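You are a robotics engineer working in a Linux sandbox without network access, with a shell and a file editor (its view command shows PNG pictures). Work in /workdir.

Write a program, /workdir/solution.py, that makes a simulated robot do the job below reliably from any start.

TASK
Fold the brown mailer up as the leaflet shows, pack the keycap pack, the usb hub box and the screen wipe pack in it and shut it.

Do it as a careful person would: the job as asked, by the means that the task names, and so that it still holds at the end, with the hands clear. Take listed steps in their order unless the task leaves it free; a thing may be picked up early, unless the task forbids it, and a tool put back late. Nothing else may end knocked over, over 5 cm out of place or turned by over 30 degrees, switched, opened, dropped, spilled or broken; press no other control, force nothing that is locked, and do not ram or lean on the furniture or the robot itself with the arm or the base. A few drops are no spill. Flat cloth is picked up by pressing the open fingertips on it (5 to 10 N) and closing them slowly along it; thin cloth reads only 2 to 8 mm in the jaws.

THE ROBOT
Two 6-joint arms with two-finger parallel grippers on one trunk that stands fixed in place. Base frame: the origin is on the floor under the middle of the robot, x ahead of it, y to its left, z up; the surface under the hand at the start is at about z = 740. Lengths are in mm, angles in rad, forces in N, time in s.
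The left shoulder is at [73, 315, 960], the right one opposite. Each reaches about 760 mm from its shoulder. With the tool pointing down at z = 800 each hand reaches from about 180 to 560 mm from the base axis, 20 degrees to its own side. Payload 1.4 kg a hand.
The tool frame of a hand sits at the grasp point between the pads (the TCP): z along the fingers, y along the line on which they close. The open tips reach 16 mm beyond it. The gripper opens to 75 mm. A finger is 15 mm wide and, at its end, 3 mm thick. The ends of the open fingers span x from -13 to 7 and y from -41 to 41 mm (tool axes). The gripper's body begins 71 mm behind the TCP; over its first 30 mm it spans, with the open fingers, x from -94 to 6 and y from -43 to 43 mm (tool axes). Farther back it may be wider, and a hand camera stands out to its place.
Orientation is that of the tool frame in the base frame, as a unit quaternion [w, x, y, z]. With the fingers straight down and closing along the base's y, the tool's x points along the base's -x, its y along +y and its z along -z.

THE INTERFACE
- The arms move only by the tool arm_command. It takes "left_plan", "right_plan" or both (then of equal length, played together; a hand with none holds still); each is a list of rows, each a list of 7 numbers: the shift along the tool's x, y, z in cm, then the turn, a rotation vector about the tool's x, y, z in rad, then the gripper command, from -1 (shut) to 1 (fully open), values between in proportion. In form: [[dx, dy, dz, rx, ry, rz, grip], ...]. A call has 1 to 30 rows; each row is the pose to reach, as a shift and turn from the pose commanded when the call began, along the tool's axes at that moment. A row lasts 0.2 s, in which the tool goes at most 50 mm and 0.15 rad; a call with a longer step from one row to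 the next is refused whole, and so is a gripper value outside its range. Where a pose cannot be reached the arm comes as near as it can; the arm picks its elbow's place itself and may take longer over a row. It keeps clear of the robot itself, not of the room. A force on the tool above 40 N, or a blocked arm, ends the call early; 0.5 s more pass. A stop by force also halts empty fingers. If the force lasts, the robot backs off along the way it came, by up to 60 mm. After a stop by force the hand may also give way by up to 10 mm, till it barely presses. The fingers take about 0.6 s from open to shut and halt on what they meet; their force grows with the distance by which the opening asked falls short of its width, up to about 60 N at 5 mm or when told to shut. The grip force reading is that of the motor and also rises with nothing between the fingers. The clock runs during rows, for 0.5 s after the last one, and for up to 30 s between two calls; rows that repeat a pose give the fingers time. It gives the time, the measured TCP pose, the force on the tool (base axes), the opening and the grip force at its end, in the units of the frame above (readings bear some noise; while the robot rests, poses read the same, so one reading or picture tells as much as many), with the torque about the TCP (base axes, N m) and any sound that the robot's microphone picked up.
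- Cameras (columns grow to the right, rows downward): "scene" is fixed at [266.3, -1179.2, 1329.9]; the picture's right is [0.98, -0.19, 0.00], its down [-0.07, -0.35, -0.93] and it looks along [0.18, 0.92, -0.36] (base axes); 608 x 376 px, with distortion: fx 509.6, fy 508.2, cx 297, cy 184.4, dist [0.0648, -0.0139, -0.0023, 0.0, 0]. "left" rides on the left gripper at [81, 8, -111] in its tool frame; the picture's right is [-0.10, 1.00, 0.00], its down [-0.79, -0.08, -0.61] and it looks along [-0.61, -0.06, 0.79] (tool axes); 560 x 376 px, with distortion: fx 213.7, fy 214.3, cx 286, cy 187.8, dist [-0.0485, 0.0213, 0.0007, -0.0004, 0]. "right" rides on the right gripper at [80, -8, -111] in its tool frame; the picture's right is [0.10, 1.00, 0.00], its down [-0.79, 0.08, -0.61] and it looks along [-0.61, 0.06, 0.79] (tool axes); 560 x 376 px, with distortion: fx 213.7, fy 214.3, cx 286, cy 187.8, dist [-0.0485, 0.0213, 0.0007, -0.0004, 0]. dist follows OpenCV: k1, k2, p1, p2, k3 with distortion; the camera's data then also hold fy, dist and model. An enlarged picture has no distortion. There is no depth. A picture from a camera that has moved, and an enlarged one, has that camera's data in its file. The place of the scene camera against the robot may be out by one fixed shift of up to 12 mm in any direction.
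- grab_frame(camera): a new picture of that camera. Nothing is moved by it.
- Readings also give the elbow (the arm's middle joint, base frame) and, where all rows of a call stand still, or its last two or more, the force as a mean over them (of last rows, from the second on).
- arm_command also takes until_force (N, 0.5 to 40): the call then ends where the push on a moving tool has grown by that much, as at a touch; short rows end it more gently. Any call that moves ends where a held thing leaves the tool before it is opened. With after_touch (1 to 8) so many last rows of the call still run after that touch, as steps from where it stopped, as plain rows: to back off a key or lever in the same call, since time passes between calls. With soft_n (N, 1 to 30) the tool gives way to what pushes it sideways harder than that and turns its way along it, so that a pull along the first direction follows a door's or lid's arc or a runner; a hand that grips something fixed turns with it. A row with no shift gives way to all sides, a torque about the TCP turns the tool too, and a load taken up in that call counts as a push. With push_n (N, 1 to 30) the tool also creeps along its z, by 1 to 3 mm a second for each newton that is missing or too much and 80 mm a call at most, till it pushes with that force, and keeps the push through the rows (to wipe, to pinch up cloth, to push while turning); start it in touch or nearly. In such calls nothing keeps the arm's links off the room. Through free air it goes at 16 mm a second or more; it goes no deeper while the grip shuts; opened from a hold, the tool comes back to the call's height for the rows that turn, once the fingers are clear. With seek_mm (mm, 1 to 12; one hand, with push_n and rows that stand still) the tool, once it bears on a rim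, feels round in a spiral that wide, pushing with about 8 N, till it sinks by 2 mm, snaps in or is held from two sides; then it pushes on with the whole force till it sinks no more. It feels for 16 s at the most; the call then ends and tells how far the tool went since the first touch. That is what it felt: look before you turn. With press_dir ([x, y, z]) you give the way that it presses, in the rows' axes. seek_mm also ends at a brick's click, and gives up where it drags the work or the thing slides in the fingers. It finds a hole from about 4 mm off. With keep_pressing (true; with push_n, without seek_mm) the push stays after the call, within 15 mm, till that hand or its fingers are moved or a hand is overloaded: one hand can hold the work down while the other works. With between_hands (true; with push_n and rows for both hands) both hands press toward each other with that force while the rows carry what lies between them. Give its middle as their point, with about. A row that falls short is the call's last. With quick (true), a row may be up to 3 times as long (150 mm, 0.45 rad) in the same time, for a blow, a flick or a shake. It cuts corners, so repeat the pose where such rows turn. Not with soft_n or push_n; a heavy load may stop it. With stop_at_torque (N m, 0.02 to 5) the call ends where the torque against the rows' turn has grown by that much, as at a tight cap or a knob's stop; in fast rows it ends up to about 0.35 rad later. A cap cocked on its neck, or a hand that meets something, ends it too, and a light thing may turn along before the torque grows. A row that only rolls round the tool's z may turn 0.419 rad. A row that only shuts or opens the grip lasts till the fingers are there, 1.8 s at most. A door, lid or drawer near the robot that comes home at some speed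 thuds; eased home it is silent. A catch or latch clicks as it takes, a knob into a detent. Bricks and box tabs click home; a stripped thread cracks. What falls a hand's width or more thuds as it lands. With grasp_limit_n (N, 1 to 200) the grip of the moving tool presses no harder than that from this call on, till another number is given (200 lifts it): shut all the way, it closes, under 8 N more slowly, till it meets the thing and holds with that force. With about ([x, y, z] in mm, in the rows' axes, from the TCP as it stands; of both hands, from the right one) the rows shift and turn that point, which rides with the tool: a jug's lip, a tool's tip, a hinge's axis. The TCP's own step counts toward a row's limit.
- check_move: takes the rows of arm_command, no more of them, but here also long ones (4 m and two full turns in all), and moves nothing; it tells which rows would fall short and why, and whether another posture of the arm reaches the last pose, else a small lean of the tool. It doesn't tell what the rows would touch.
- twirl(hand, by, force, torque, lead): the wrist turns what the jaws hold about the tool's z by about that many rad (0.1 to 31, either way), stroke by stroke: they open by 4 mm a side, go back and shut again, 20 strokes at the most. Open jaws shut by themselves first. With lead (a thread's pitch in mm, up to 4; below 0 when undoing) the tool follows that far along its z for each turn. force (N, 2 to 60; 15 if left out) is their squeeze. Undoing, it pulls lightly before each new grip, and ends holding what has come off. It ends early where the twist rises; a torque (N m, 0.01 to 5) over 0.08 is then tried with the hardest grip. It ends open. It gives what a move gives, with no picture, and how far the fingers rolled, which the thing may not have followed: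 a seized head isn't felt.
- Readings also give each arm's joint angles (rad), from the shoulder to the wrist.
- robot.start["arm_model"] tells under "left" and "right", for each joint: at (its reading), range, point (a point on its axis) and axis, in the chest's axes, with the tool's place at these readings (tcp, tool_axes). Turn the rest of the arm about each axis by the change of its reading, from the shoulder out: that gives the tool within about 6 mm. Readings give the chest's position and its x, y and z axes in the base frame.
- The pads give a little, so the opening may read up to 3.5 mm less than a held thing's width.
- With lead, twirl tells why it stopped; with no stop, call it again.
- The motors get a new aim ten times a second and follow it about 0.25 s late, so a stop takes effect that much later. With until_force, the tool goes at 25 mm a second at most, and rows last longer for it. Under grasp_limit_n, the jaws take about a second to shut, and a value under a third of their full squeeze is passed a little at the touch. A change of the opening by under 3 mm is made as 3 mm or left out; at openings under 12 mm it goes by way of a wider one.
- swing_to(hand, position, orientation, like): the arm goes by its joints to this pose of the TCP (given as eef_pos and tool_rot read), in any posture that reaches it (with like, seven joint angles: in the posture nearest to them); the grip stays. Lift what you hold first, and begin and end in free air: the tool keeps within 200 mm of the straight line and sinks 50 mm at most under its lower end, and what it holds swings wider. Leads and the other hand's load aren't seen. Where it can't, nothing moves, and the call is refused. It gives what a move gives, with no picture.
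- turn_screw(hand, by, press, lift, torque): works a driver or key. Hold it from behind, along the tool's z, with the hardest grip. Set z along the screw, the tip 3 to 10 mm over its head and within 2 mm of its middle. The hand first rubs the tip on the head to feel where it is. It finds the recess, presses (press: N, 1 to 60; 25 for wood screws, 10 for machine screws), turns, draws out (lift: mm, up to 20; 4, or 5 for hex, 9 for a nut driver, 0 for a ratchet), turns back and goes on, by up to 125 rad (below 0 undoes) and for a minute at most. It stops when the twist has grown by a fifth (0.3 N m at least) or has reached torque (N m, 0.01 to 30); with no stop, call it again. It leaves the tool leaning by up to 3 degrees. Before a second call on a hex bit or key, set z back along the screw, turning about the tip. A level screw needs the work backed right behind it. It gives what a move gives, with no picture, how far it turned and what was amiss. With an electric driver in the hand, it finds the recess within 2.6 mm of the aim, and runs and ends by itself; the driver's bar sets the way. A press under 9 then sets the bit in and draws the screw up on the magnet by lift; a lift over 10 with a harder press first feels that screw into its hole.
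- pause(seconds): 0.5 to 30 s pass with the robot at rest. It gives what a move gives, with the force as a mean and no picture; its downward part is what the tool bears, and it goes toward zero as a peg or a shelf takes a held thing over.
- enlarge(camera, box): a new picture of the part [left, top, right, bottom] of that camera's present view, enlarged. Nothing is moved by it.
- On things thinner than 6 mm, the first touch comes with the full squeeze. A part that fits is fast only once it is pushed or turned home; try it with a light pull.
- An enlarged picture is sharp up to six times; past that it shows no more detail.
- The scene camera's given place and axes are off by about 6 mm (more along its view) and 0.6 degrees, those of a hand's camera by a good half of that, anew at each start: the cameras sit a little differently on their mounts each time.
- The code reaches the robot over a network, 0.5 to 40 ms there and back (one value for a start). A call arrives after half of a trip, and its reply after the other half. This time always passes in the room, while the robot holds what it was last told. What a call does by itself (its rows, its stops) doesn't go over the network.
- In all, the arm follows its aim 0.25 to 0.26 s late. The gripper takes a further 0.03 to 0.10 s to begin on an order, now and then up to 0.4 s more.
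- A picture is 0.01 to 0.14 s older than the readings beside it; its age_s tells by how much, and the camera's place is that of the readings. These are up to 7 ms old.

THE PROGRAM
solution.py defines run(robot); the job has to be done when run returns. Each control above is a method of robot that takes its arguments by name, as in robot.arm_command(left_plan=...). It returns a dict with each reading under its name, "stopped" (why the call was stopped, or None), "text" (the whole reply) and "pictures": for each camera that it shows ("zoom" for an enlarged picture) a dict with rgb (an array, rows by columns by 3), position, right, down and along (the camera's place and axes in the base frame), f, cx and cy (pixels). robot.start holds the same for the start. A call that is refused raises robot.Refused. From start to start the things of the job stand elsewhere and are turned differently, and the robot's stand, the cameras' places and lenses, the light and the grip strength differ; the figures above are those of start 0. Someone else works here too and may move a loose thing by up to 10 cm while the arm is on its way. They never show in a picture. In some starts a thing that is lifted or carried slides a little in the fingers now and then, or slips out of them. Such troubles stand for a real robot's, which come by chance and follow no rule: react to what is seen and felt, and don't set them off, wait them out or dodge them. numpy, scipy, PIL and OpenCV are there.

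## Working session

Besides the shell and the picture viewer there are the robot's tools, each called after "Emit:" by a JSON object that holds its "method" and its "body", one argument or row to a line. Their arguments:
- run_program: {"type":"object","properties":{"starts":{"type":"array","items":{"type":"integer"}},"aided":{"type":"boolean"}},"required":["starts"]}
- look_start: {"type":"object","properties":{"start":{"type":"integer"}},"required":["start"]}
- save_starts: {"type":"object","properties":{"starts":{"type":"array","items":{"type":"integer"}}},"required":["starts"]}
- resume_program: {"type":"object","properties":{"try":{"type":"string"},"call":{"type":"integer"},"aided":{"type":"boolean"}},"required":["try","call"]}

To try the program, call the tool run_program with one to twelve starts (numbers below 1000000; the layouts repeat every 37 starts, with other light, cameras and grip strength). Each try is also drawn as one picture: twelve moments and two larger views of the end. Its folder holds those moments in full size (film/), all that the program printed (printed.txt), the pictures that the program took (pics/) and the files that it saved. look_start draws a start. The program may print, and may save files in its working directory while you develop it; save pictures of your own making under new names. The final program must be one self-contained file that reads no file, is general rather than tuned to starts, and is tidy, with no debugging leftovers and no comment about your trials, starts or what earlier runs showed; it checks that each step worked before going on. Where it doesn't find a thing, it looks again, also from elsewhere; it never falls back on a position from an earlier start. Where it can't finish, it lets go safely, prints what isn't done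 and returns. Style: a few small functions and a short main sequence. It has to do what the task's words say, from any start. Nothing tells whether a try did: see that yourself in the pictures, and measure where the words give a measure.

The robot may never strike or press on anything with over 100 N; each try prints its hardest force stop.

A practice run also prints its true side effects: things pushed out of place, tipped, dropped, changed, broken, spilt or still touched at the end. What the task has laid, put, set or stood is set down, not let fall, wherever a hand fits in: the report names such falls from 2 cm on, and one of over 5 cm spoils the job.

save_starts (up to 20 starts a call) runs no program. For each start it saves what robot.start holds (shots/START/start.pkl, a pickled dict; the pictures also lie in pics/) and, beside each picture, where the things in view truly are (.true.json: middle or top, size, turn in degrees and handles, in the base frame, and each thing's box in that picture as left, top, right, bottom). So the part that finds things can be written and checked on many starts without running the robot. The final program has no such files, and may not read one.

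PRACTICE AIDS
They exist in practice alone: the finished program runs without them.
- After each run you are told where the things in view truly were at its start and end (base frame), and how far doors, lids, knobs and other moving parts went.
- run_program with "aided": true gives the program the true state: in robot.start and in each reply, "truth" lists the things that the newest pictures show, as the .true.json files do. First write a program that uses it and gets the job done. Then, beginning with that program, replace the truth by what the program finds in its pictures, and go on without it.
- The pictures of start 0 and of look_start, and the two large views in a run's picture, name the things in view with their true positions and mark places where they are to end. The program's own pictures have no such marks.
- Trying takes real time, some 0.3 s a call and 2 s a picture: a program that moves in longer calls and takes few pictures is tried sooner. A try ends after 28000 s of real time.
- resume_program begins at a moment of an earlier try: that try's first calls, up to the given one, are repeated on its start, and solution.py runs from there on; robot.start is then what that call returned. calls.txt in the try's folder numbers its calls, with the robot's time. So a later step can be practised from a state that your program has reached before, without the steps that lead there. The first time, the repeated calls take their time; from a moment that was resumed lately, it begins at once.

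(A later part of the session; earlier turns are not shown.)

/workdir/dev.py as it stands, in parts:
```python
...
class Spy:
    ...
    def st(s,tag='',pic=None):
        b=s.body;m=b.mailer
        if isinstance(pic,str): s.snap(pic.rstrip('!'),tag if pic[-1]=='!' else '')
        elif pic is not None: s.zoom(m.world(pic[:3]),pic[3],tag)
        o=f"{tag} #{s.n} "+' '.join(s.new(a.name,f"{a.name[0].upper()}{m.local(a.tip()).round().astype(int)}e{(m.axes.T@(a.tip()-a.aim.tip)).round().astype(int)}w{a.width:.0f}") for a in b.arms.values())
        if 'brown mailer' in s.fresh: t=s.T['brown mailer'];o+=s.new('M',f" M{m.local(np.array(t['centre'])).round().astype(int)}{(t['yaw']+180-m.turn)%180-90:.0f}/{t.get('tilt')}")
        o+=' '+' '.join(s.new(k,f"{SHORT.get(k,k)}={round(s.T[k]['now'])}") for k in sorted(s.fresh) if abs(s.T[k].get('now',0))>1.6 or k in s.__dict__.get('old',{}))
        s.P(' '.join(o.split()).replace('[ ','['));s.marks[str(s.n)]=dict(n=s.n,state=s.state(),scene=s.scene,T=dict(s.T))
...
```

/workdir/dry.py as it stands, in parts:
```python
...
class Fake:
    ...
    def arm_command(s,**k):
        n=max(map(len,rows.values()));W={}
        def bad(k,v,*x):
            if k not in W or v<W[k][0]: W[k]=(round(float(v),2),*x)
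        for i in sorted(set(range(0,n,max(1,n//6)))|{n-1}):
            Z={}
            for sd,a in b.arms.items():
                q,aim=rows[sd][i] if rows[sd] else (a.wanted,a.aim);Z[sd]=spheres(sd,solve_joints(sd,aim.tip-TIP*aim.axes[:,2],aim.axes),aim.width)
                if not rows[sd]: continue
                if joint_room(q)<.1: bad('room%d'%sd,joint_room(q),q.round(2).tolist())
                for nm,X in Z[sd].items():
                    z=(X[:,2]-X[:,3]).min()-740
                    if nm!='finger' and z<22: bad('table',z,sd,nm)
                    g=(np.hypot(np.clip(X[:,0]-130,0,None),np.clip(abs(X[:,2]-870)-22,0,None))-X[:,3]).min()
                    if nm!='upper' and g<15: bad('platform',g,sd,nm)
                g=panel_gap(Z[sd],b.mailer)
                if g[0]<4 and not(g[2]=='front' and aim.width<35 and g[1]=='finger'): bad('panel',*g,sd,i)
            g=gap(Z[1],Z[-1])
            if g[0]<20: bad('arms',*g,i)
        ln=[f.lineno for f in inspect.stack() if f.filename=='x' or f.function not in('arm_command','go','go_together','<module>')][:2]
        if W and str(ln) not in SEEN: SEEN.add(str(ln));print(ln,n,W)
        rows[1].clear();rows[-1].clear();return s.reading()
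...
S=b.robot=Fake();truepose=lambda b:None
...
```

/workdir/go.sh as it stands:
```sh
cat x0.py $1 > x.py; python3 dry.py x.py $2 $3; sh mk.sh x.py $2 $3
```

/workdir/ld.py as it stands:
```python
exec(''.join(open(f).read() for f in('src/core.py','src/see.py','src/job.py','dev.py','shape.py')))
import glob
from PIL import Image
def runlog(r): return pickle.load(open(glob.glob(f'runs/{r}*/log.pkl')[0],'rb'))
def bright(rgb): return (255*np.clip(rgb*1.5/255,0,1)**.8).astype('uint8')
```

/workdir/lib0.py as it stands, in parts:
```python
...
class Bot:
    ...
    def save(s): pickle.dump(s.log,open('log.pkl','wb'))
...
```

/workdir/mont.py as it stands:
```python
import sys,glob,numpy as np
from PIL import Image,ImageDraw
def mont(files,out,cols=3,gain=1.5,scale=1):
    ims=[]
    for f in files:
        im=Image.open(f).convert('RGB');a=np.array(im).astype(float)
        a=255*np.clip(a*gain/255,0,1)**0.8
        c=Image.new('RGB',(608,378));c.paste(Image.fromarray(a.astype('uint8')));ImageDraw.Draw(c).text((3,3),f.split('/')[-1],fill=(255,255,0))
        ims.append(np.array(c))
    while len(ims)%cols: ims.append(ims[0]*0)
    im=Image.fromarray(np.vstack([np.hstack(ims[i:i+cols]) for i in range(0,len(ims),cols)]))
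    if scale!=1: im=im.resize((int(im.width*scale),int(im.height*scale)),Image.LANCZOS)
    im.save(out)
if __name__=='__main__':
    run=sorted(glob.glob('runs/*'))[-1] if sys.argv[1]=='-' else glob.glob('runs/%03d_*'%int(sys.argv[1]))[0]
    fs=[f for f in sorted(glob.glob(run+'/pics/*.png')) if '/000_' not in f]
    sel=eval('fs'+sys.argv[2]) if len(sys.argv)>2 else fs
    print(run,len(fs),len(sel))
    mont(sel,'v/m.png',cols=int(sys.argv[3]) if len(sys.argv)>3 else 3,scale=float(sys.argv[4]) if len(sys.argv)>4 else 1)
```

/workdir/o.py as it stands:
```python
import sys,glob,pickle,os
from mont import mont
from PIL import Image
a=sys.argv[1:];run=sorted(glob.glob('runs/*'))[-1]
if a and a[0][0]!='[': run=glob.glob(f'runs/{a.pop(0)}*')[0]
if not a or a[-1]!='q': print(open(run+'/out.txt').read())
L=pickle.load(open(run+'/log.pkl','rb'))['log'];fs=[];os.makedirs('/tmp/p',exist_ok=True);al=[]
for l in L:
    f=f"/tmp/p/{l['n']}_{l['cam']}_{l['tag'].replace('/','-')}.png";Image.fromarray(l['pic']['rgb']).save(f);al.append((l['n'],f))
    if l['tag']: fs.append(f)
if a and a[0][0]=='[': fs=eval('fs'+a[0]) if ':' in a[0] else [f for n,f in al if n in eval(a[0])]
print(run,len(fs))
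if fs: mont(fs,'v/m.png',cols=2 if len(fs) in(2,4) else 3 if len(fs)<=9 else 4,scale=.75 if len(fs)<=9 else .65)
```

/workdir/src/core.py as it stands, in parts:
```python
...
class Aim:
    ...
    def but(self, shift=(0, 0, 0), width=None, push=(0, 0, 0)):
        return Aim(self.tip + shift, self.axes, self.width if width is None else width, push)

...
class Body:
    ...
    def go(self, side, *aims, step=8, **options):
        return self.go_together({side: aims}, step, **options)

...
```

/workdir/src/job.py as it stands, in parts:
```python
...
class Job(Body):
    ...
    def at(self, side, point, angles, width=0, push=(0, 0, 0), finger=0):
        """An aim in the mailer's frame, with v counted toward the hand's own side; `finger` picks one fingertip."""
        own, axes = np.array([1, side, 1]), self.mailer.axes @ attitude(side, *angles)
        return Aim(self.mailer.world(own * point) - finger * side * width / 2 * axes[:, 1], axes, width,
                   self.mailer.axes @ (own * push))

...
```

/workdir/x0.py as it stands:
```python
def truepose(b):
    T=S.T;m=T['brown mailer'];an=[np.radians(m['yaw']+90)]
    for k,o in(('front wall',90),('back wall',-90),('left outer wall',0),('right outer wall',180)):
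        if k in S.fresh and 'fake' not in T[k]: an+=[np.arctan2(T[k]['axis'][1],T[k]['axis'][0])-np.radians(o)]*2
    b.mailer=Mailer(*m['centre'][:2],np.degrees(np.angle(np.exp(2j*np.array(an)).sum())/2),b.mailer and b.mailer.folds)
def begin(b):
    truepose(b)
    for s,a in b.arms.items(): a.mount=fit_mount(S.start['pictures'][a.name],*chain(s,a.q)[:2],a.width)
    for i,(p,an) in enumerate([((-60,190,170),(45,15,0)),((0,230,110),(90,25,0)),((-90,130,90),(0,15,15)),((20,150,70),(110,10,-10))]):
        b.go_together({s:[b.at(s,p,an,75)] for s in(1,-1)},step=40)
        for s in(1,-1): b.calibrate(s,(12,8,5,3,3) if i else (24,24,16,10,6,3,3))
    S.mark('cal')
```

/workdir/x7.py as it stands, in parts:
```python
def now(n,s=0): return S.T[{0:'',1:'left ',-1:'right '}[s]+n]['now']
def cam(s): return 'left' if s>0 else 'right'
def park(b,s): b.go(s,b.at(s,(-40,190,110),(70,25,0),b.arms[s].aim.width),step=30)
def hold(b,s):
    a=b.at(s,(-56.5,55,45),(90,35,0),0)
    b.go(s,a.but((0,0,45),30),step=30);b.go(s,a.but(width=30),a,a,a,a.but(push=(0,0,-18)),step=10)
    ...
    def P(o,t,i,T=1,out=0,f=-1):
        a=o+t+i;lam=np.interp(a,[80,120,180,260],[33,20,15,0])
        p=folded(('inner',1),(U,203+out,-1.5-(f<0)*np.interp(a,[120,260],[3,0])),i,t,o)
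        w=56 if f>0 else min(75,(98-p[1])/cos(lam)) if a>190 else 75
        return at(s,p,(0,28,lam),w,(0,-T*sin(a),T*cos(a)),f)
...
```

Emit:
{"method": "resume_program", "body": {
  "try": "036_start14",
  "call": 213,
  "aided": true
}}

```text
start 14: the program ran to its end; ended at 490 s after 18 calls; force stops 0; side effects: parcel flap is still touched; picture: runs/037_start14/film.png
truly, at the start (base frame, mm): brown mailer middle [391.0, -1.0, 741.0], turned -85.0 degrees; keycap pack middle [450.0, 319.0, 749.0], turned -15.0 degrees; brown mailer inside top [395.0, -1.0, 743.0], turned -85.0 degrees; usb hub box middle [552.0, 203.0, 749.0], turned -135.0 degrees; screen wipe pack middle [459.0, -332.0, 748.0], turned -82.0 degrees; brown mailer right front ear middle [314.0, -123.0, 741.0], turned to -0.0 degrees (shut 90.0, open 0.0); brown mailer right outer wall middle [402.0, -126.0, 741.0], turned to -0.0 degrees (shut 90.0, open 0.0); brown mailer front wall middle [304.0, -9.0, 741.0], turned to -0.0 degrees (shut 90.0, open 0.0); brown mailer right wall top middle [404.0, -161.0, 741.0], turned to 0.0 degrees (shut 90.0, open 0.0); brown mailer right inner wall middle [407.0, -195.0, 741.0], turned to 0.0 degrees (shut 90.0, open 0.0); brown mailer right back ear middle [487.0, -109.0, 741.0], turned to 0.0 degrees (shut 90.0, open 0.0); brown mailer back wall middle [479.0, 6.0, 741.0], turned to -0.0 degrees (shut 90.0, open 0.0); brown mailer left front ear middle [295.0, 106.0, 741.0], turned to -0.0 degrees (shut 90.0, open 0.0); brown mailer left outer wall middle [381.0, 123.0, 741.0], turned to -0.0 degrees (shut 90.0, open 0.0); brown mailer right lid wing middle [574.0, -92.0, 741.0], turned to 0.0 degrees (shut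 90.0, open 0.0); brown mailer left wall top middle [378.0, 158.0, 741.0], turned to 0.0 degrees (shut 90.0, open 0.0)
truly, at the end (base frame, mm): brown mailer middle [386.0, -1.0, 741.0], turned -83.0 degrees; keycap pack middle [450.0, 319.0, 749.0], turned -15.0 degrees; brown mailer inside top [390.0, -1.0, 743.0], turned -83.0 degrees; usb hub box middle [552.0, 203.0, 749.0], turned -135.0 degrees; screen wipe pack middle [459.0, -332.0, 748.0], turned -82.0 degrees; brown mailer back wall middle [446.0, 6.0, 773.0], turned to 84.3 degrees (shut 90.0, open 0.0); brown mailer front wall middle [330.0, -8.0, 773.0], turned to 90.3 degrees (shut 90.0, open 0.0); brown mailer lid middle [453.0, 7.0, 859.0], turned to 0.9 degrees (shut 90.0, open 0.0); brown mailer right back ear middle [436.0, -97.0, 774.0], turned to 63.1 degrees (shut 90.0, open 0.0); brown mailer right front ear middle [366.0, -104.0, 772.0], turned to 67.8 degrees (shut 90.0, open 0.0); brown mailer left wall top middle [375.0, 88.0, 806.0], turned to 69.6 degrees (shut 90.0, open 0.0); brown mailer left inner wall middle [375.0, 84.0, 776.0], turned to 108.9 degrees (shut 90.0, open 0.0); brown mailer right lid wing middle [467.0, -97.0, 859.0], turned to 0.0 degrees (shut 90.0, open 0.0); brown mailer left outer wall middle [375.0, 91.0, 773.0], turned to 89.8 degrees (shut 90.0, open 0.0); brown mailer left back ear middle [409.0, 93.0, 774.0], turned to 89.5 degrees (shut 90.0, open 0.0); brown mailer left front ear middle [344.0, 84.0, 772.0], turned to 89.5 degrees (shut 90.0, open 0.0)
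truly, parts that move: brown mailer right front ear turns from 90 (shut) to 0 (open) degrees: -0 at the start, -0 to 67.9 on the way, 67.8 at the end; brown mailer right outer wall turns from 90 (shut) to 0 (open) degrees: -0 at the start, -0 to 0.1 on the way, 0 at the end; brown mailer front wall turns from 90 (shut) to 0 (open) degrees: -0 at the start, -0 to 90.5 on the way, 90.3 at the end; brown mailer right wall top turns from 90 (shut) to 0 (open) degrees: 0 at the start, -0.3 to 0 on the way, -0.3 at the end; brown mailer right inner wall turns from 90 (shut) to 0 (open) degrees: 0 at the start, 0 to 0.3 on the way, 0.3 at the end; brown mailer right back ear turns from 90 (shut) to 0 (open) degrees: 0 at the start, 0 to 63.1 on the way, 63.1 at the end; brown mailer back wall turns from 90 (shut) to 0 (open) degrees: -0 at the start, -0 to 84.7 on the way, 84.3 at the end; brown mailer left front ear turns from 90 (shut) to 0 (open) degrees: -0 at the start, -0 to 89.9 on the way, 89.5 at the end
```

```bash
cd /workdir && python3 o.py
```

```text
look #217 L[-41 191 108]e[-1 1 -2]w38 R[-1 -9 56]e[-1 1 -4]w75 M[-1 2 1]0/0 B=84 F=90 lbe=90 lfe=90 li=109 lo=90 lt=69 rbe=63 rfe=68
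f5 #222 L[-4 89 69]e[-2 0 -1]w0 R[-45 -192 108]e[-5 -2 -2]w75 M[-3 0 1]1/0 lt=70
f10 #223 L[-3 89 69]e[-1 0 -1]w0
f15 #224 L[-3 88 68]e[-1 -1 -2]w0
f20 #225 L[-5 89 66]e[-3 0 -4]w0
f25 #226 L[-6 90 64]e[-4 1 -6]w0
look #230 L[-37 190 110]e[3 0 0]w0 R[1 -9 56]e[1 1 -4]w75 M[-3 3 1]1/0
{'name': 'brown mailer left inner wall', 'centre': [375.0, 84.0, 776.0], 'handles': [[376.0, 84.0, 753.0]], 'moves': 'turns', 'axis': [0.99, 0.13, 0.0], 'pivot': [375.0, 85.0, 807.0], 'now': 108.9, 'shut_open': [90.0, 0.0]} {'name': 'brown mailer left wall top', 'centre': [375.0, 88.0, 806.0], 'moves': 'turns', 'axis': [0.99, 0.13, 0.0], 'pivot': [375.0, 92.0, 805.0], 'now': 69.6, 'shut_open': [90.0, 0.0]}

runs/037_start14 4
```

View /workdir/v/m.png

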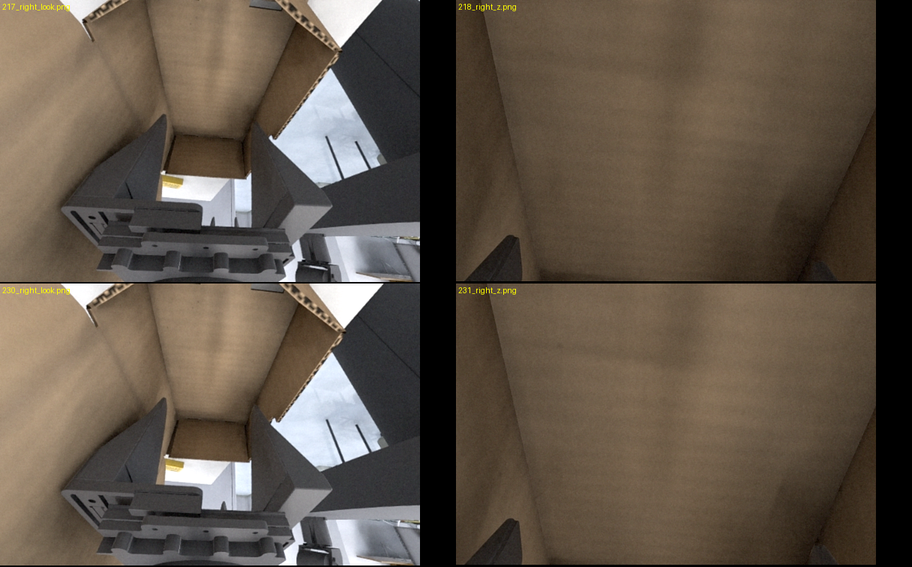

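```bash
cd /workdir && cat x6.py > x7.py && cat >> x7.py <<'E'
def test(b):
    s=1;S.tag='z';S.enlarge(camera='right',box=[220,160,340,240]);park(b,-1);hold(b,-1)
    def Q(v,z,f=0,d=0,r=0): return b.at(s,(-2,v,z),(0,28,r),0,(0,f,-d))
    b.go(s,Q(70,100),step=30);b.go(s,Q(70,52),Q(82,52))
    for f in(1,2,4,6): b.go(s,Q(82,52,f));S.st(f'f{f}',cam(-1))
    b.go(s,Q(70,52),Q(70,16,0,0,-15),Q(82,16,0,0,-15))
    for f,d in((2,0),(4,0),(4,5),(7,10)): b.go(s,Q(82,16,f,d,-15-1.5*f));S.st(f'f{f}')
    b.go(s,Q(70,16,0,0,-15),Q(70,90));S.st('end');S.P(S.T['left inner wall']['now'],S.T['left wall top']['now'],list(S.last))
E
sh go.sh x7.py 037 230 | grep -v 'front ear'
```

```text
[252, 15] 7 {'panel': (3.0, 'knob', 'tuck', -1, 0)}
[252, 60] 1 {'arms': (-20.16, 'knob', 'rail', 0)}
[252, 61] 12 {'arms': (-28.61, 'knob', 'rail', 0)}runs/037_start14/log.pkl 230
```

Emit:
{"method": "resume_program", "body": {
  "try": "037_start14",
  "call": 230,
  "aided": true
}}

```text
start 14: the program ran to its end; ended at 511 s after 20 calls; force stops 0; side effects: parcel front is still touched; picture: runs/038_start14/film.png
truly, at the start (base frame, mm): brown mailer middle [391.0, -1.0, 741.0], turned -85.0 degrees; keycap pack middle [450.0, 319.0, 749.0], turned -15.0 degrees; brown mailer inside top [395.0, -1.0, 743.0], turned -85.0 degrees; usb hub box middle [552.0, 203.0, 749.0], turned -135.0 degrees; screen wipe pack middle [459.0, -332.0, 748.0], turned -82.0 degrees; brown mailer right front ear middle [314.0, -123.0, 741.0], turned to -0.0 degrees (shut 90.0, open 0.0); brown mailer right outer wall middle [402.0, -126.0, 741.0], turned to -0.0 degrees (shut 90.0, open 0.0); brown mailer front wall middle [304.0, -9.0, 741.0], turned to -0.0 degrees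 (shut 90.0, open 0.0); brown mailer right wall top middle [404.0, -161.0, 741.0], turned to 0.0 degrees (shut 90.0, open 0.0); brown mailer right inner wall middle [407.0, -195.0, 741.0], turned to 0.0 degrees (shut 90.0, open 0.0); brown mailer right back ear middle [487.0, -109.0, 741.0], turned to 0.0 degrees (shut 90.0, open 0.0); brown mailer back wall middle [479.0, 6.0, 741.0], turned to -0.0 degrees (shut 90.0, open 0.0); brown mailer left front ear middle [295.0, 106.0, 741.0], turned to -0.0 degrees (shut 90.0, open 0.0); brown mailer left outer wall middle [381.0, 123.0, 741.0], turned to -0.0 degrees (shut 90.0, open 0.0); brown mailer right lid wing middle [574.0, -92.0, 741.0], turned to 0.0 degrees (shut 90.0, open 0.0); brown mailer left wall top middle [378.0, 158.0, 741.0], turned to 0.0 degrees (shut 90.0, open 0.0)
truly, at the end (base frame, mm): brown mailer middle [385.0, -2.0, 741.0], turned -84.0 degrees; keycap pack middle [450.0, 319.0, 749.0], turned -15.0 degrees; usb hub box middle [552.0, 203.0, 749.0], turned -135.0 degrees; screen wipe pack middle [459.0, -332.0, 748.0], turned -82.0 degrees; brown mailer right front ear middle [362.0, -104.0, 771.0], turned to 67.7 degrees (shut 90.0, open 0.0); brown mailer left inner wall middle [375.0, 99.0, 805.0], turned to 64.2 degrees (shut 90.0, open 0.0); brown mailer front wall middle [329.0, -7.0, 773.0], turned to 91.4 degrees (shut 90.0, open 0.0); brown mailer left front ear middle [345.0, 85.0, 771.0], turned to 89.3 degrees (shut 90.0, open 0.0); brown mailer left wall top middle [372.0, 129.0, 794.0], turned to 51.0 degrees (shut 90.0, open 0.0); brown mailer left lid wing middle [441.0, 110.0, 859.0], turned to 1.4 degrees (shut 90.0, open 0.0); brown mailer left back ear middle [410.0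, 95.0, 774.0], turned to 82.1 degrees (shut 90.0, open 0.0); brown mailer left outer wall middle [374.0, 111.0, 766.0], turned to 51.6 degrees (shut 90.0, open 0.0); brown mailer right outer wall middle [397.0, -126.0, 742.0], turned to 0.0 degrees (shut 90.0, open 0.0); brown mailer lid middle [452.0, 5.0, 859.0], turned to 0.8 degrees (shut 90.0, open 0.0); brown mailer right back ear middle [432.0, -99.0, 774.0], turned to 63.1 degrees (shut 90.0, open 0.0); brown mailer back wall middle [444.0, 4.0, 773.0], turned to 84.1 degrees (shut 90.0, open 0.0)
truly, parts that move: brown mailer right front ear turns from 90 (shut) to 0 (open) degrees: -0 at the start, -0 to 67.8 on the way, 67.7 at the end; brown mailer right outer wall turns from 90 (shut) to 0 (open) degrees: -0 at the start, -0 to 0.1 on the way, 0 at the end; brown mailer front wall turns from 90 (shut) to 0 (open) degrees: -0 at the start, -0 to 91.4 on the way, 91.4 at the end; brown mailer right wall top turns from 90 (shut) to 0 (open) degrees: 0 at the start, -0.3 to 0 on the way, -0.3 at the end; brown mailer right inner wall turns from 90 (shut) to 0 (open) degrees: 0 at the start, 0 to 0.3 on the way, 0.3 at the end; brown mailer right back ear turns from 90 (shut) to 0 (open) degrees: 0 at the start, 0 to 63.1 on the way, 63.1 at the end; brown mailer back wall turns from 90 (shut) to 0 (open) degrees: -0 at the start, -0 to 84.6 on the way, 84.1 at the end; brown mailer left front ear turns from 90 (shut) to 0 (open) degrees: -0 at the start, -0 to 89.5 on the way, 89.3 at the end
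```

```bash
cd /workdir && python3 o.py && python3 -c "
from ld import *
Image.fromarray(bright(bright(runlog('038')['log'][0]['pic']['rgb']))).save('v/m.png')"
```

```text
f1 #238 L[-3 84 52]e[-1 2 0]w0 R[-64 -58 41]e[-7 -3 -4]w3 M[-6 4 2]0/0 B=84 F=91 lbe=90 lfe=90 li=109 lo=90 lt=69 rbe=63 rfe=68
f2 #240 L[-3 83 52]e[-1 1 0]w0
f4 #242
f6 #244 L[-2 84 52]e[0 2 0]w0 R[-64 -57 41]e[-7 -2 -4]w3 M[-6 4 1]0/0 lbe=89 li=100 lo=89 lt=68
f2 #246 L[-3 81 17]e[-1 -1 1]w0 M[-6 4 2]0/0 lt=73
   ! 247 the left forearm leant on something, up to 6 N
f4 #247 L[-2 82 21]e[0 0 5]w0 R[-63 -58 41]e[-7 -3 -4]w3
   ! 248 the left forearm leant on something, up to 10 N
f4 #248
   ! 249 the left forearm leant on something, up to 24 N
f7 #249 L[0 82 23]e[2 0 7]w0 R[-62 -58 42]e[-6 -3 -3]w3 M[-4 2 2]0/0 li=101 lt=72
   ! 250 the left forearm leant on something, up to 20 N
end #250 L[0 69 92]e[2 -1 2]w0 R[-62 -57 42]e[-5 -2 -3]w3 M[-4 2 1]0/0 lbe=82 lfe=89 li=64 lo=52 lt=51
64.2 51.0 ['stopped', 'text', 't', 'left_eef_pos', 'left_tool_rot', 'left_contact_force', 'left_wrist_torque', 'left_width', 'left_finger_force', 'left_joint angles', 'left_elbow', 'right_eef_pos', 'right_tool_rot', 'right_contact_force', 'right_wrist_torque', 'right_width', 'right_finger_force', 'right_joint angles', 'right_elbow', "left joints allow a turn about the tool's z of", 'the left forearm leant on something, up to 20 N', 'chest position', 'chest axes', 'truth', 'pictures']

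runs/038_start14 1
```

View /workdir/v/m.png

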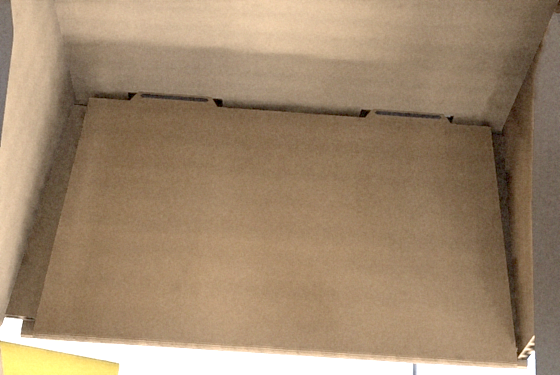

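```bash
cd /workdir && cat x6.py > x7.py && cat >> x7.py <<'E'
def test(b):
    s=1;a=b.arms[s].aim
    def Q(z,w,f,d,r): return b.at(s,(-3,86,z),(0,28,r),w,(0,f,-d),-1)
    b.go(s,a.but(push=(0,5,0)),Q(14,20,5,0,-5));S.st('pad',cam(-1))
    for z in(12,10,8,6):
        b.go(s,Q(z,20,5,4,-5));S.st(f'z{z}')
    b.go(s,Q(10,30,0,0,0));S.st('open')
    b.go(s,a.but(width=30),a.but((0,0,70),40),step=12);S.st('up');park(b,s);S.st('done',[0,0,40,100])
E
sh go.sh x7.py 034 194 | grep -v 'front ear'
```

```text
runs/034_start14/log.pkl 194
```

Emit:
{"method": "resume_program", "body": {
  "try": "034_start14",
  "call": 194,
  "aided": true
}}

```text
start 14: the program ran to its end; ended at 463 s after 10 calls; force stops 0; side effects: parcel front is still touched; picture: runs/039_start14/film.png
truly, at the start (base frame, mm): brown mailer middle [391.0, -1.0, 741.0], turned -85.0 degrees; keycap pack middle [450.0, 319.0, 749.0], turned -15.0 degrees; brown mailer inside top [395.0, -1.0, 743.0], turned -85.0 degrees; usb hub box middle [552.0, 203.0, 749.0], turned -135.0 degrees; screen wipe pack middle [459.0, -332.0, 748.0], turned -82.0 degrees; brown mailer right front ear middle [314.0, -123.0, 741.0], turned to -0.0 degrees (shut 90.0, open 0.0); brown mailer right outer wall middle [402.0, -126.0, 741.0], turned to -0.0 degrees (shut 90.0, open 0.0); brown mailer front wall middle [304.0, -9.0, 741.0], turned to -0.0 degrees (shut 90.0, open 0.0); brown mailer right wall top middle [404.0, -161.0, 741.0], turned to 0.0 degrees (shut 90.0, open 0.0); brown mailer right inner wall middle [407.0, -195.0, 741.0], turned to 0.0 degrees (shut 90.0, open 0.0); brown mailer right back ear middle [487.0, -109.0, 741.0], turned to 0.0 degrees (shut 90.0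, open 0.0); brown mailer back wall middle [479.0, 6.0, 741.0], turned to -0.0 degrees (shut 90.0, open 0.0); brown mailer left front ear middle [295.0, 106.0, 741.0], turned to -0.0 degrees (shut 90.0, open 0.0); brown mailer left outer wall middle [381.0, 123.0, 741.0], turned to -0.0 degrees (shut 90.0, open 0.0); brown mailer right lid wing middle [574.0, -92.0, 741.0], turned to 0.0 degrees (shut 90.0, open 0.0); brown mailer left wall top middle [378.0, 158.0, 741.0], turned to 0.0 degrees (shut 90.0, open 0.0)
truly, at the end (base frame, mm): brown mailer middle [387.0, -3.0, 742.0], turned -84.0 degrees; keycap pack middle [450.0, 319.0, 749.0], turned -15.0 degrees; usb hub box middle [552.0, 203.0, 749.0], turned -135.0 degrees; screen wipe pack middle [459.0, -332.0, 748.0], turned -82.0 degrees; brown mailer right front ear middle [365.0, -105.0, 771.0], turned to 67.9 degrees (shut 90.0, open 0.0); brown mailer front wall middle [331.0, -9.0, 773.0], turned to 90.4 degrees (shut 90.0, open 0.0); brown mailer right outer wall middle [401.0, -127.0, 742.0], turned to 0.1 degrees (shut 90.0, open 0.0); brown mailer left wall top middle [372.0, 128.0, 794.0], turned to 51.0 degrees (shut 90.0, open 0.0); brown mailer right back ear middle [435.0, -99.0, 774.0], turned to 63.1 degrees (shut 90.0, open 0.0); brown mailer left inner wall middle [375.0, 98.0, 805.0], turned to 62.7 degrees (shut 90.0, open 0.0); brown mailer right wall top middle [405.0, -161.0, 742.0], turned to -0.3 degrees (shut 90.0, open 0.0); brown mailer left outer wall middle [374.0, 110.0, 766.0], turned to 51.4 degrees (shut 90.0, open 0.0); brown mailer back wall middle [446.0, 4.0, 773.0], turned to 84.3 degrees (shut 90.0, open 0.0); brown mailer left lid wing middle [441.0, 110.0, 859.0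], turned to 1.4 degrees (shut 90.0, open 0.0); brown mailer left front ear middle [346.0, 84.0, 771.0], turned to 89.3 degrees (shut 90.0, open 0.0); brown mailer right lid wing middle [466.0, -100.0, 859.0], turned to 0.0 degrees (shut 90.0, open 0.0)
truly, parts that move: brown mailer right front ear turns from 90 (shut) to 0 (open) degrees: -0 at the start, -0 to 67.9 on the way, 67.9 at the end; brown mailer right outer wall turns from 90 (shut) to 0 (open) degrees: -0 at the start, -0 to 0.1 on the way, 0.1 at the end; brown mailer front wall turns from 90 (shut) to 0 (open) degrees: -0 at the start, -0 to 90.4 on the way, 90.4 at the end; brown mailer right wall top turns from 90 (shut) to 0 (open) degrees: 0 at the start, -0.3 to 0 on the way, -0.3 at the end; brown mailer right inner wall turns from 90 (shut) to 0 (open) degrees: 0 at the start, 0 to 0 on the way, 0 at the end; brown mailer right back ear turns from 90 (shut) to 0 (open) degrees: 0 at the start, 0 to 63.1 on the way, 63.1 at the end; brown mailer back wall turns from 90 (shut) to 0 (open) degrees: -0 at the start, -0 to 84.7 on the way, 84.3 at the end; brown mailer left front ear turns from 90 (shut) to 0 (open) degrees: -0 at the start, -0 to 89.6 on the way, 89.3 at the end
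```

```bash
cd /workdir && python3 o.py
```

```text
pad #196 L[-2 96 16]e[1 0 1]w20 R[-60 -55 44]e[-3 0 -1]w2 M[-2 1 2]0/0 B=85 F=90 lbe=90 lfe=90 li=108 lo=90 lt=70 rbe=63 rfe=68
z12 #197 L[-2 95 14]e[1 -1 1]w20 M[-2 1 1]0/0
z10 #198 L[-3 95 9]e[0 -1 -1]w20
z8 #199 L[-3 95 8]e[0 -1 -1]w20 R[-59 -55 44]e[-3 0 -1]w2
z6 #200 L[-3 95 7]e[0 -1 0]w20
open #201 L[-3 99 11]e[0 -2 1]w30 M[-2 1 2]0/0 li=107
up #202 L[-5 86 83]e[0 -4 0]w40 B=84 lbe=82 lfe=89 li=63 lo=52 lt=51
done #204 L[-37 193 109]e[3 3 -1]w40 lo=51

runs/039_start14 1
```

```bash
cd /workdir && cat x6.py > x7.py && cat >> x7.py <<'E'
def fine(s): S.P('     ',[now(k,s) for k in('outer wall','wall top','inner wall')])
def test(b):
    s=1
    def Q(v,z,f=0): return b.at(s,(-2,v,z),(90,15,0),0,(0,0,-f))
    b.go(s,Q(81,100),step=30)
    for v in(82,79.5):
        b.go(s,Q(v,78),Q(v,71));S.st('on',cam(-1))
        for f in(8,16,24): b.go(s,Q(v,70,f));S.st(f'f{f}');fine(s)
        b.go(s,Q(v,71),Q(v,78));fine(s)
    b.go(s,Q(v,100));park(b,1);S.st('end')
E
sh go.sh x7.py 036 213 | grep -v 'front ear'
```

```text
runs/036_start14/log.pkl 213
```

Emit:
{"method": "resume_program", "body": {
  "try": "036_start14",
  "call": 213,
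  "aided": true
}}

```text
start 14: the program ran to its end; ended at 476 s after 7 calls; force stops 0; side effects: parcel front is still touched; parcel left inner is still touched; picture: runs/040_start14/film.png
truly, at the start (base frame, mm): brown mailer middle [391.0, -1.0, 741.0], turned -85.0 degrees; keycap pack middle [450.0, 319.0, 749.0], turned -15.0 degrees; brown mailer inside top [395.0, -1.0, 743.0], turned -85.0 degrees; usb hub box middle [552.0, 203.0, 749.0], turned -135.0 degrees; screen wipe pack middle [459.0, -332.0, 748.0], turned -82.0 degrees; brown mailer right front ear middle [314.0, -123.0, 741.0], turned to -0.0 degrees (shut 90.0, open 0.0); brown mailer right outer wall middle [402.0, -126.0, 741.0], turned to -0.0 degrees (shut 90.0, open 0.0); brown mailer front wall middle [304.0, -9.0, 741.0], turned to -0.0 degrees (shut 90.0, open 0.0); brown mailer right wall top middle [404.0, -161.0, 741.0], turned to 0.0 degrees (shut 90.0, open 0.0); brown mailer right inner wall middle [407.0, -195.0, 741.0], turned to 0.0 degrees (shut 90.0, open 0.0); brown mailer right back ear middle [487.0, -109.0, 741.0], turned to 0.0 degrees (shut 90.0, open 0.0); brown mailer back wall middle [479.0, 6.0, 741.0], turned to -0.0 degrees (shut 90.0, open 0.0); brown mailer left front ear middle [295.0, 106.0, 741.0], turned to -0.0 degrees (shut 90.0, open 0.0); brown mailer left outer wall middle [381.0, 123.0, 741.0], turned to -0.0 degrees (shut 90.0, open 0.0); brown mailer right lid wing middle [574.0, -92.0, 741.0], turned to 0.0 degrees (shut 90.0, open 0.0); brown mailer left wall top middle [378.0, 158.0, 741.0], turned to 0.0 degrees (shut 90.0, open 0.0)
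truly, at the end (base frame, mm): brown mailer middle [387.0, -3.0, 741.0], turned -84.0 degrees; keycap pack middle [450.0, 319.0, 749.0], turned -15.0 degrees; usb hub box middle [552.0, 203.0, 749.0], turned -135.0 degrees; screen wipe pack middle [459.0, -332.0, 748.0], turned -82.0 degrees; brown mailer left wall top middle [378.0, 87.0, 806.0], turned to 69.4 degrees (shut 90.0, open 0.0); brown mailer left inner wall middle [378.0, 83.0, 776.0], turned to 109.0 degrees (shut 90.0, open 0.0); brown mailer left outer wall middle [377.0, 90.0, 773.0], turned to 89.9 degrees (shut 90.0, open 0.0); brown mailer left back ear middle [412.0, 90.0, 774.0], turned to 89.5 degrees (shut 90.0, open 0.0); brown mailer right front ear middle [365.0, -105.0, 771.0], turned to 67.8 degrees (shut 90.0, open 0.0); brown mailer front wall middle [331.0, -9.0, 773.0], turned to 90.4 degrees (shut 90.0, open 0.0); brown mailer left lid wing middle [444.0, 109.0, 859.0], turned to 1.4 degrees (shut 90.0, open 0.0); brown mailer back wall middle [447.0, 3.0, 773.0], turned to 83.7 degrees (shut 90.0, open 0.0); brown mailer right outer wall middle [401.0, -127.0, 742.0], turned to 0.1 degrees (shut 90.0, open 0.0); brown mailer right back ear middle [436.0, -100.0, 774.0], turned to 63.1 degrees (shut 90.0, open 0.0); brown mailer lid middle [455.0, 4.0, 859.0], turned to 1.0 degrees (shut 90.0, open 0.0); brown mailer right wall top middle [404.0, -162.0, 742.0], turned to -0.3 degrees (shut 90.0, open 0.0)
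truly, parts that move: brown mailer right front ear turns from 90 (shut) to 0 (open) degrees: -0 at the start, -0 to 67.8 on the way, 67.8 at the end; brown mailer right outer wall turns from 90 (shut) to 0 (open) degrees: -0 at the start, -0 to 0.1 on the way, 0.1 at the end; brown mailer front wall turns from 90 (shut) to 0 (open) degrees: -0 at the start, -0 to 90.4 on the way, 90.4 at the end; brown mailer right wall top turns from 90 (shut) to 0 (open) degrees: 0 at the start, -0.3 to 0 on the way, -0.3 at the end; brown mailer right inner wall turns from 90 (shut) to 0 (open) degrees: 0 at the start, 0 to 0 on the way, 0 at the end; brown mailer right back ear turns from 90 (shut) to 0 (open) degrees: 0 at the start, 0 to 63.1 on the way, 63.1 at the end; brown mailer back wall turns from 90 (shut) to 0 (open) degrees: -0 at the start, -0 to 84.6 on the way, 83.7 at the end; brown mailer left front ear turns from 90 (shut) to 0 (open) degrees: -0 at the start, -0 to -0 on the way, -0 at the end
```

```bash
cd /workdir && python3 o.py
```

```text
on #216 L[-5 81 71]e[-3 -1 0]w0 R[-59 -55 43]e[-3 0 -2]w2 M[-2 1 2]0/0 B=85 F=90 lbe=90 li=109 lo=90 lt=69 rbe=63 rfe=68
f8 #217 L[-4 78 61]e[-2 -4 -9]w0 M[-2 1 1]0/0 lt=70
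      [89.9, 69.5, 109.0]
   ! 218 the left forearm leant on something, up to 8 N
f16 #218 L[-3 77 54]e[-1 -5 -16]w0 B=84
      [89.9, 69.5, 109.0]
STOPPED 219 stopped in row 1 (left hand): the arm was blocked; the commanded pose is now the measured one
   ! 219 the left forearm leant on something, up to 13 N
   ! 219 stops so far: 1
  File "solution.py", line 607, in test
    for f in(8,16,24): b.go(s,Q(v,70,f));S.st(f'f{f}');fine(s)
                       ~~~~^^^^^^^^^^^^^
  File "solution.py", line 231, in go
    return self.go_together({side: aims}, step, **options)
           ~~~~~~~~~~~~~~~~^^^^^^^^^^^^^^^^^^^^^^^^^^^^^^^
  File "solution.py", line 243, in go_together
    return self.play({arm: [arm.advance(aim) for aim in paths[side][1:]]
           ~~~~~~~~~^^^^^^^^^^^^^^^^^^^^^^^^^^^^^^^^^^^^^^^^^^^^^^^^^^^^
                      for side, arm in self.arms.items() if side in paths}, options)
                      ^^^^^^^^^^^^^^^^^^^^^^^^^^^^^^^^^^^^^^^^^^^^^^^^^^^^^^^^^^^^^^
  File "solution.py", line 261, in play
    raise Trouble(reply["stopped"] or "a move fell short")
sol.Trouble: stopped in row 1 (left hand): the arm was blocked; the commanded pose is now the measured one

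fail #220 L[8 71 52]e[10 -11 -18]w0 R[-57 -53 48]e[0 2 3]w2 lt=69

runs/040_start14 1
```

```bash
cd /workdir && cat x6.py > x7.py && cat >> x7.py <<'E'
def fine(s): S.P('     ',[now(k,s) for k in('outer wall','wall top','inner wall')])
def test(b):
    s=1;S.st('',cam(-1));fine(s)
    def Q(z,w,f=0): return b.at(s,(20,89,z),(0,45,0),w,(0,0,-f))
    b.go(s,*[Q(8,17,10)]*3);S.st('opened');fine(s)
    b.go(s,*[Q(8,17,18)]*3);S.st('more');fine(s)
    b.go(s,Q(18,17),Q(20,30),Q(80,30));S.st('up');fine(s)
E
sed -i "s/if g\[0\]<4 and not/if g[0]<4 and not(g[1]=='finger' and 'ear' in str(g[2])) and not/" dry.py; sh go.sh x7.py 036 208
```

```text
[252, 58] 3 {'panel': (0.0, 'rail', ('front ear', 1), 1, 0)}
[252, 59] 3 {'panel': (0.0, 'rail', ('front ear', 1), 1, 0)}runs/036_start14/log.pkl 208
```

Emit:
{"method": "resume_program", "body": {
  "try": "036_start14",
  "call": 208,
  "aided": true
}}

```text
start 14: the program ran to its end; ended at 471 s after 4 calls; force stops 0; side effects: parcel front is still touched; picture: runs/041_start14/film.png
truly, at the start (base frame, mm): brown mailer middle [391.0, -1.0, 741.0], turned -85.0 degrees; keycap pack middle [450.0, 319.0, 749.0], turned -15.0 degrees; brown mailer inside top [395.0, -1.0, 743.0], turned -85.0 degrees; usb hub box middle [552.0, 203.0, 749.0], turned -135.0 degrees; screen wipe pack middle [459.0, -332.0, 748.0], turned -82.0 degrees; brown mailer right front ear middle [314.0, -123.0, 741.0], turned to -0.0 degrees (shut 90.0, open 0.0); brown mailer right outer wall middle [402.0, -126.0, 741.0], turned to -0.0 degrees (shut 90.0, open 0.0); brown mailer front wall middle [304.0, -9.0, 741.0], turned to -0.0 degrees (shut 90.0, open 0.0); brown mailer right wall top middle [404.0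, -161.0, 741.0], turned to 0.0 degrees (shut 90.0, open 0.0); brown mailer right inner wall middle [407.0, -195.0, 741.0], turned to 0.0 degrees (shut 90.0, open 0.0); brown mailer right back ear middle [487.0, -109.0, 741.0], turned to 0.0 degrees (shut 90.0, open 0.0); brown mailer back wall middle [479.0, 6.0, 741.0], turned to -0.0 degrees (shut 90.0, open 0.0); brown mailer left front ear middle [295.0, 106.0, 741.0], turned to -0.0 degrees (shut 90.0, open 0.0); brown mailer left outer wall middle [381.0, 123.0, 741.0], turned to -0.0 degrees (shut 90.0, open 0.0); brown mailer right lid wing middle [574.0, -92.0, 741.0], turned to 0.0 degrees (shut 90.0, open 0.0); brown mailer left wall top middle [378.0, 158.0, 741.0], turned to 0.0 degrees (shut 90.0, open 0.0)
truly, at the end (base frame, mm): brown mailer middle [387.0, -3.0, 742.0], turned -84.0 degrees; keycap pack middle [450.0, 319.0, 749.0], turned -15.0 degrees; usb hub box middle [552.0, 203.0, 749.0], turned -135.0 degrees; screen wipe pack middle [459.0, -332.0, 748.0], turned -82.0 degrees; brown mailer left wall top middle [378.0, 87.0, 805.0], turned to 90.0 degrees (shut 90.0, open 0.0); brown mailer right front ear middle [365.0, -105.0, 771.0], turned to 67.8 degrees (shut 90.0, open 0.0); brown mailer left inner wall middle [378.0, 83.0, 774.0], turned to 89.3 degrees (shut 90.0, open 0.0); brown mailer left outer wall middle [377.0, 90.0, 773.0], turned to 89.6 degrees (shut 90.0, open 0.0); brown mailer left back ear middle [410.0, 90.0, 773.0], turned to 89.5 degrees (shut 90.0, open 0.0); brown mailer left lid wing middle [435.0, 108.0, 860.0], turned to 1.4 degrees (shut 90.0, open 0.0); brown mailer front wall middle [331.0, -9.0, 773.0], turned to 90.4 degrees (shut 90.0, open 0.0);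 brown mailer left front ear middle [347.0, 83.0, 771.0], turned to 89.5 degrees (shut 90.0, open 0.0); brown mailer right outer wall middle [401.0, -127.0, 742.0], turned to 0.1 degrees (shut 90.0, open 0.0); brown mailer right back ear middle [433.0, -100.0, 772.0], turned to 63.1 degrees (shut 90.0, open 0.0); brown mailer lid middle [447.0, 3.0, 859.0], turned to 1.0 degrees (shut 90.0, open 0.0); brown mailer back wall middle [445.0, 3.0, 773.0], turned to 88.0 degrees (shut 90.0, open 0.0)
truly, parts that move: brown mailer right front ear turns from 90 (shut) to 0 (open) degrees: -0 at the start, -0 to 67.9 on the way, 67.8 at the end; brown mailer right outer wall turns from 90 (shut) to 0 (open) degrees: -0 at the start, -0 to 0.1 on the way, 0.1 at the end; brown mailer front wall turns from 90 (shut) to 0 (open) degrees: -0 at the start, -0 to 90.4 on the way, 90.4 at the end; brown mailer right wall top turns from 90 (shut) to 0 (open) degrees: 0 at the start, -0.3 to 0 on the way, -0.3 at the end; brown mailer right inner wall turns from 90 (shut) to 0 (open) degrees: 0 at the start, 0 to 0 on the way, 0 at the end; brown mailer right back ear turns from 90 (shut) to 0 (open) degrees: 0 at the start, 0 to 63.1 on the way, 63.1 at the end; brown mailer back wall turns from 90 (shut) to 0 (open) degrees: -0 at the start, -0 to 88 on the way, 88 at the end; brown mailer left front ear turns from 90 (shut) to 0 (open) degrees: -0 at the start, -0 to 89.9 on the way, 89.5 at the end
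```

```bash
cd /workdir && python3 o.py
```

```text
#209 L[18 91 16]e[-2 2 8]w9 R[-59 -55 43]e[-3 0 -2]w2 M[-2 1 1]0/0 B=85 F=90 lbe=90 lfe=90 li=110 lo=90 lt=70 rbe=63 rfe=68
      [90.4, 70.1, 110.0]
   ! 210 heard: click, click
opened #210 L[19 88 14]e[-1 -1 6]w17 R[-59 -56 44]e[-3 -1 -1]w2 B=88 li=90 lt=91
      [90.0, 90.9, 89.6]
more #211 L[15 92 8]e[-5 3 0]w17 R[-59 -56 44]e[-2 -1 -1]w2 li=89
      [89.9, 91.0, 89.4]
up #212 L[20 89 81]e[0 0 1]w30 R[-59 -55 44]e[-3 0 -1]w2 M[-2 1 2]0/0 lt=90
      [89.6, 90.0, 89.3]

runs/041_start14 0
```

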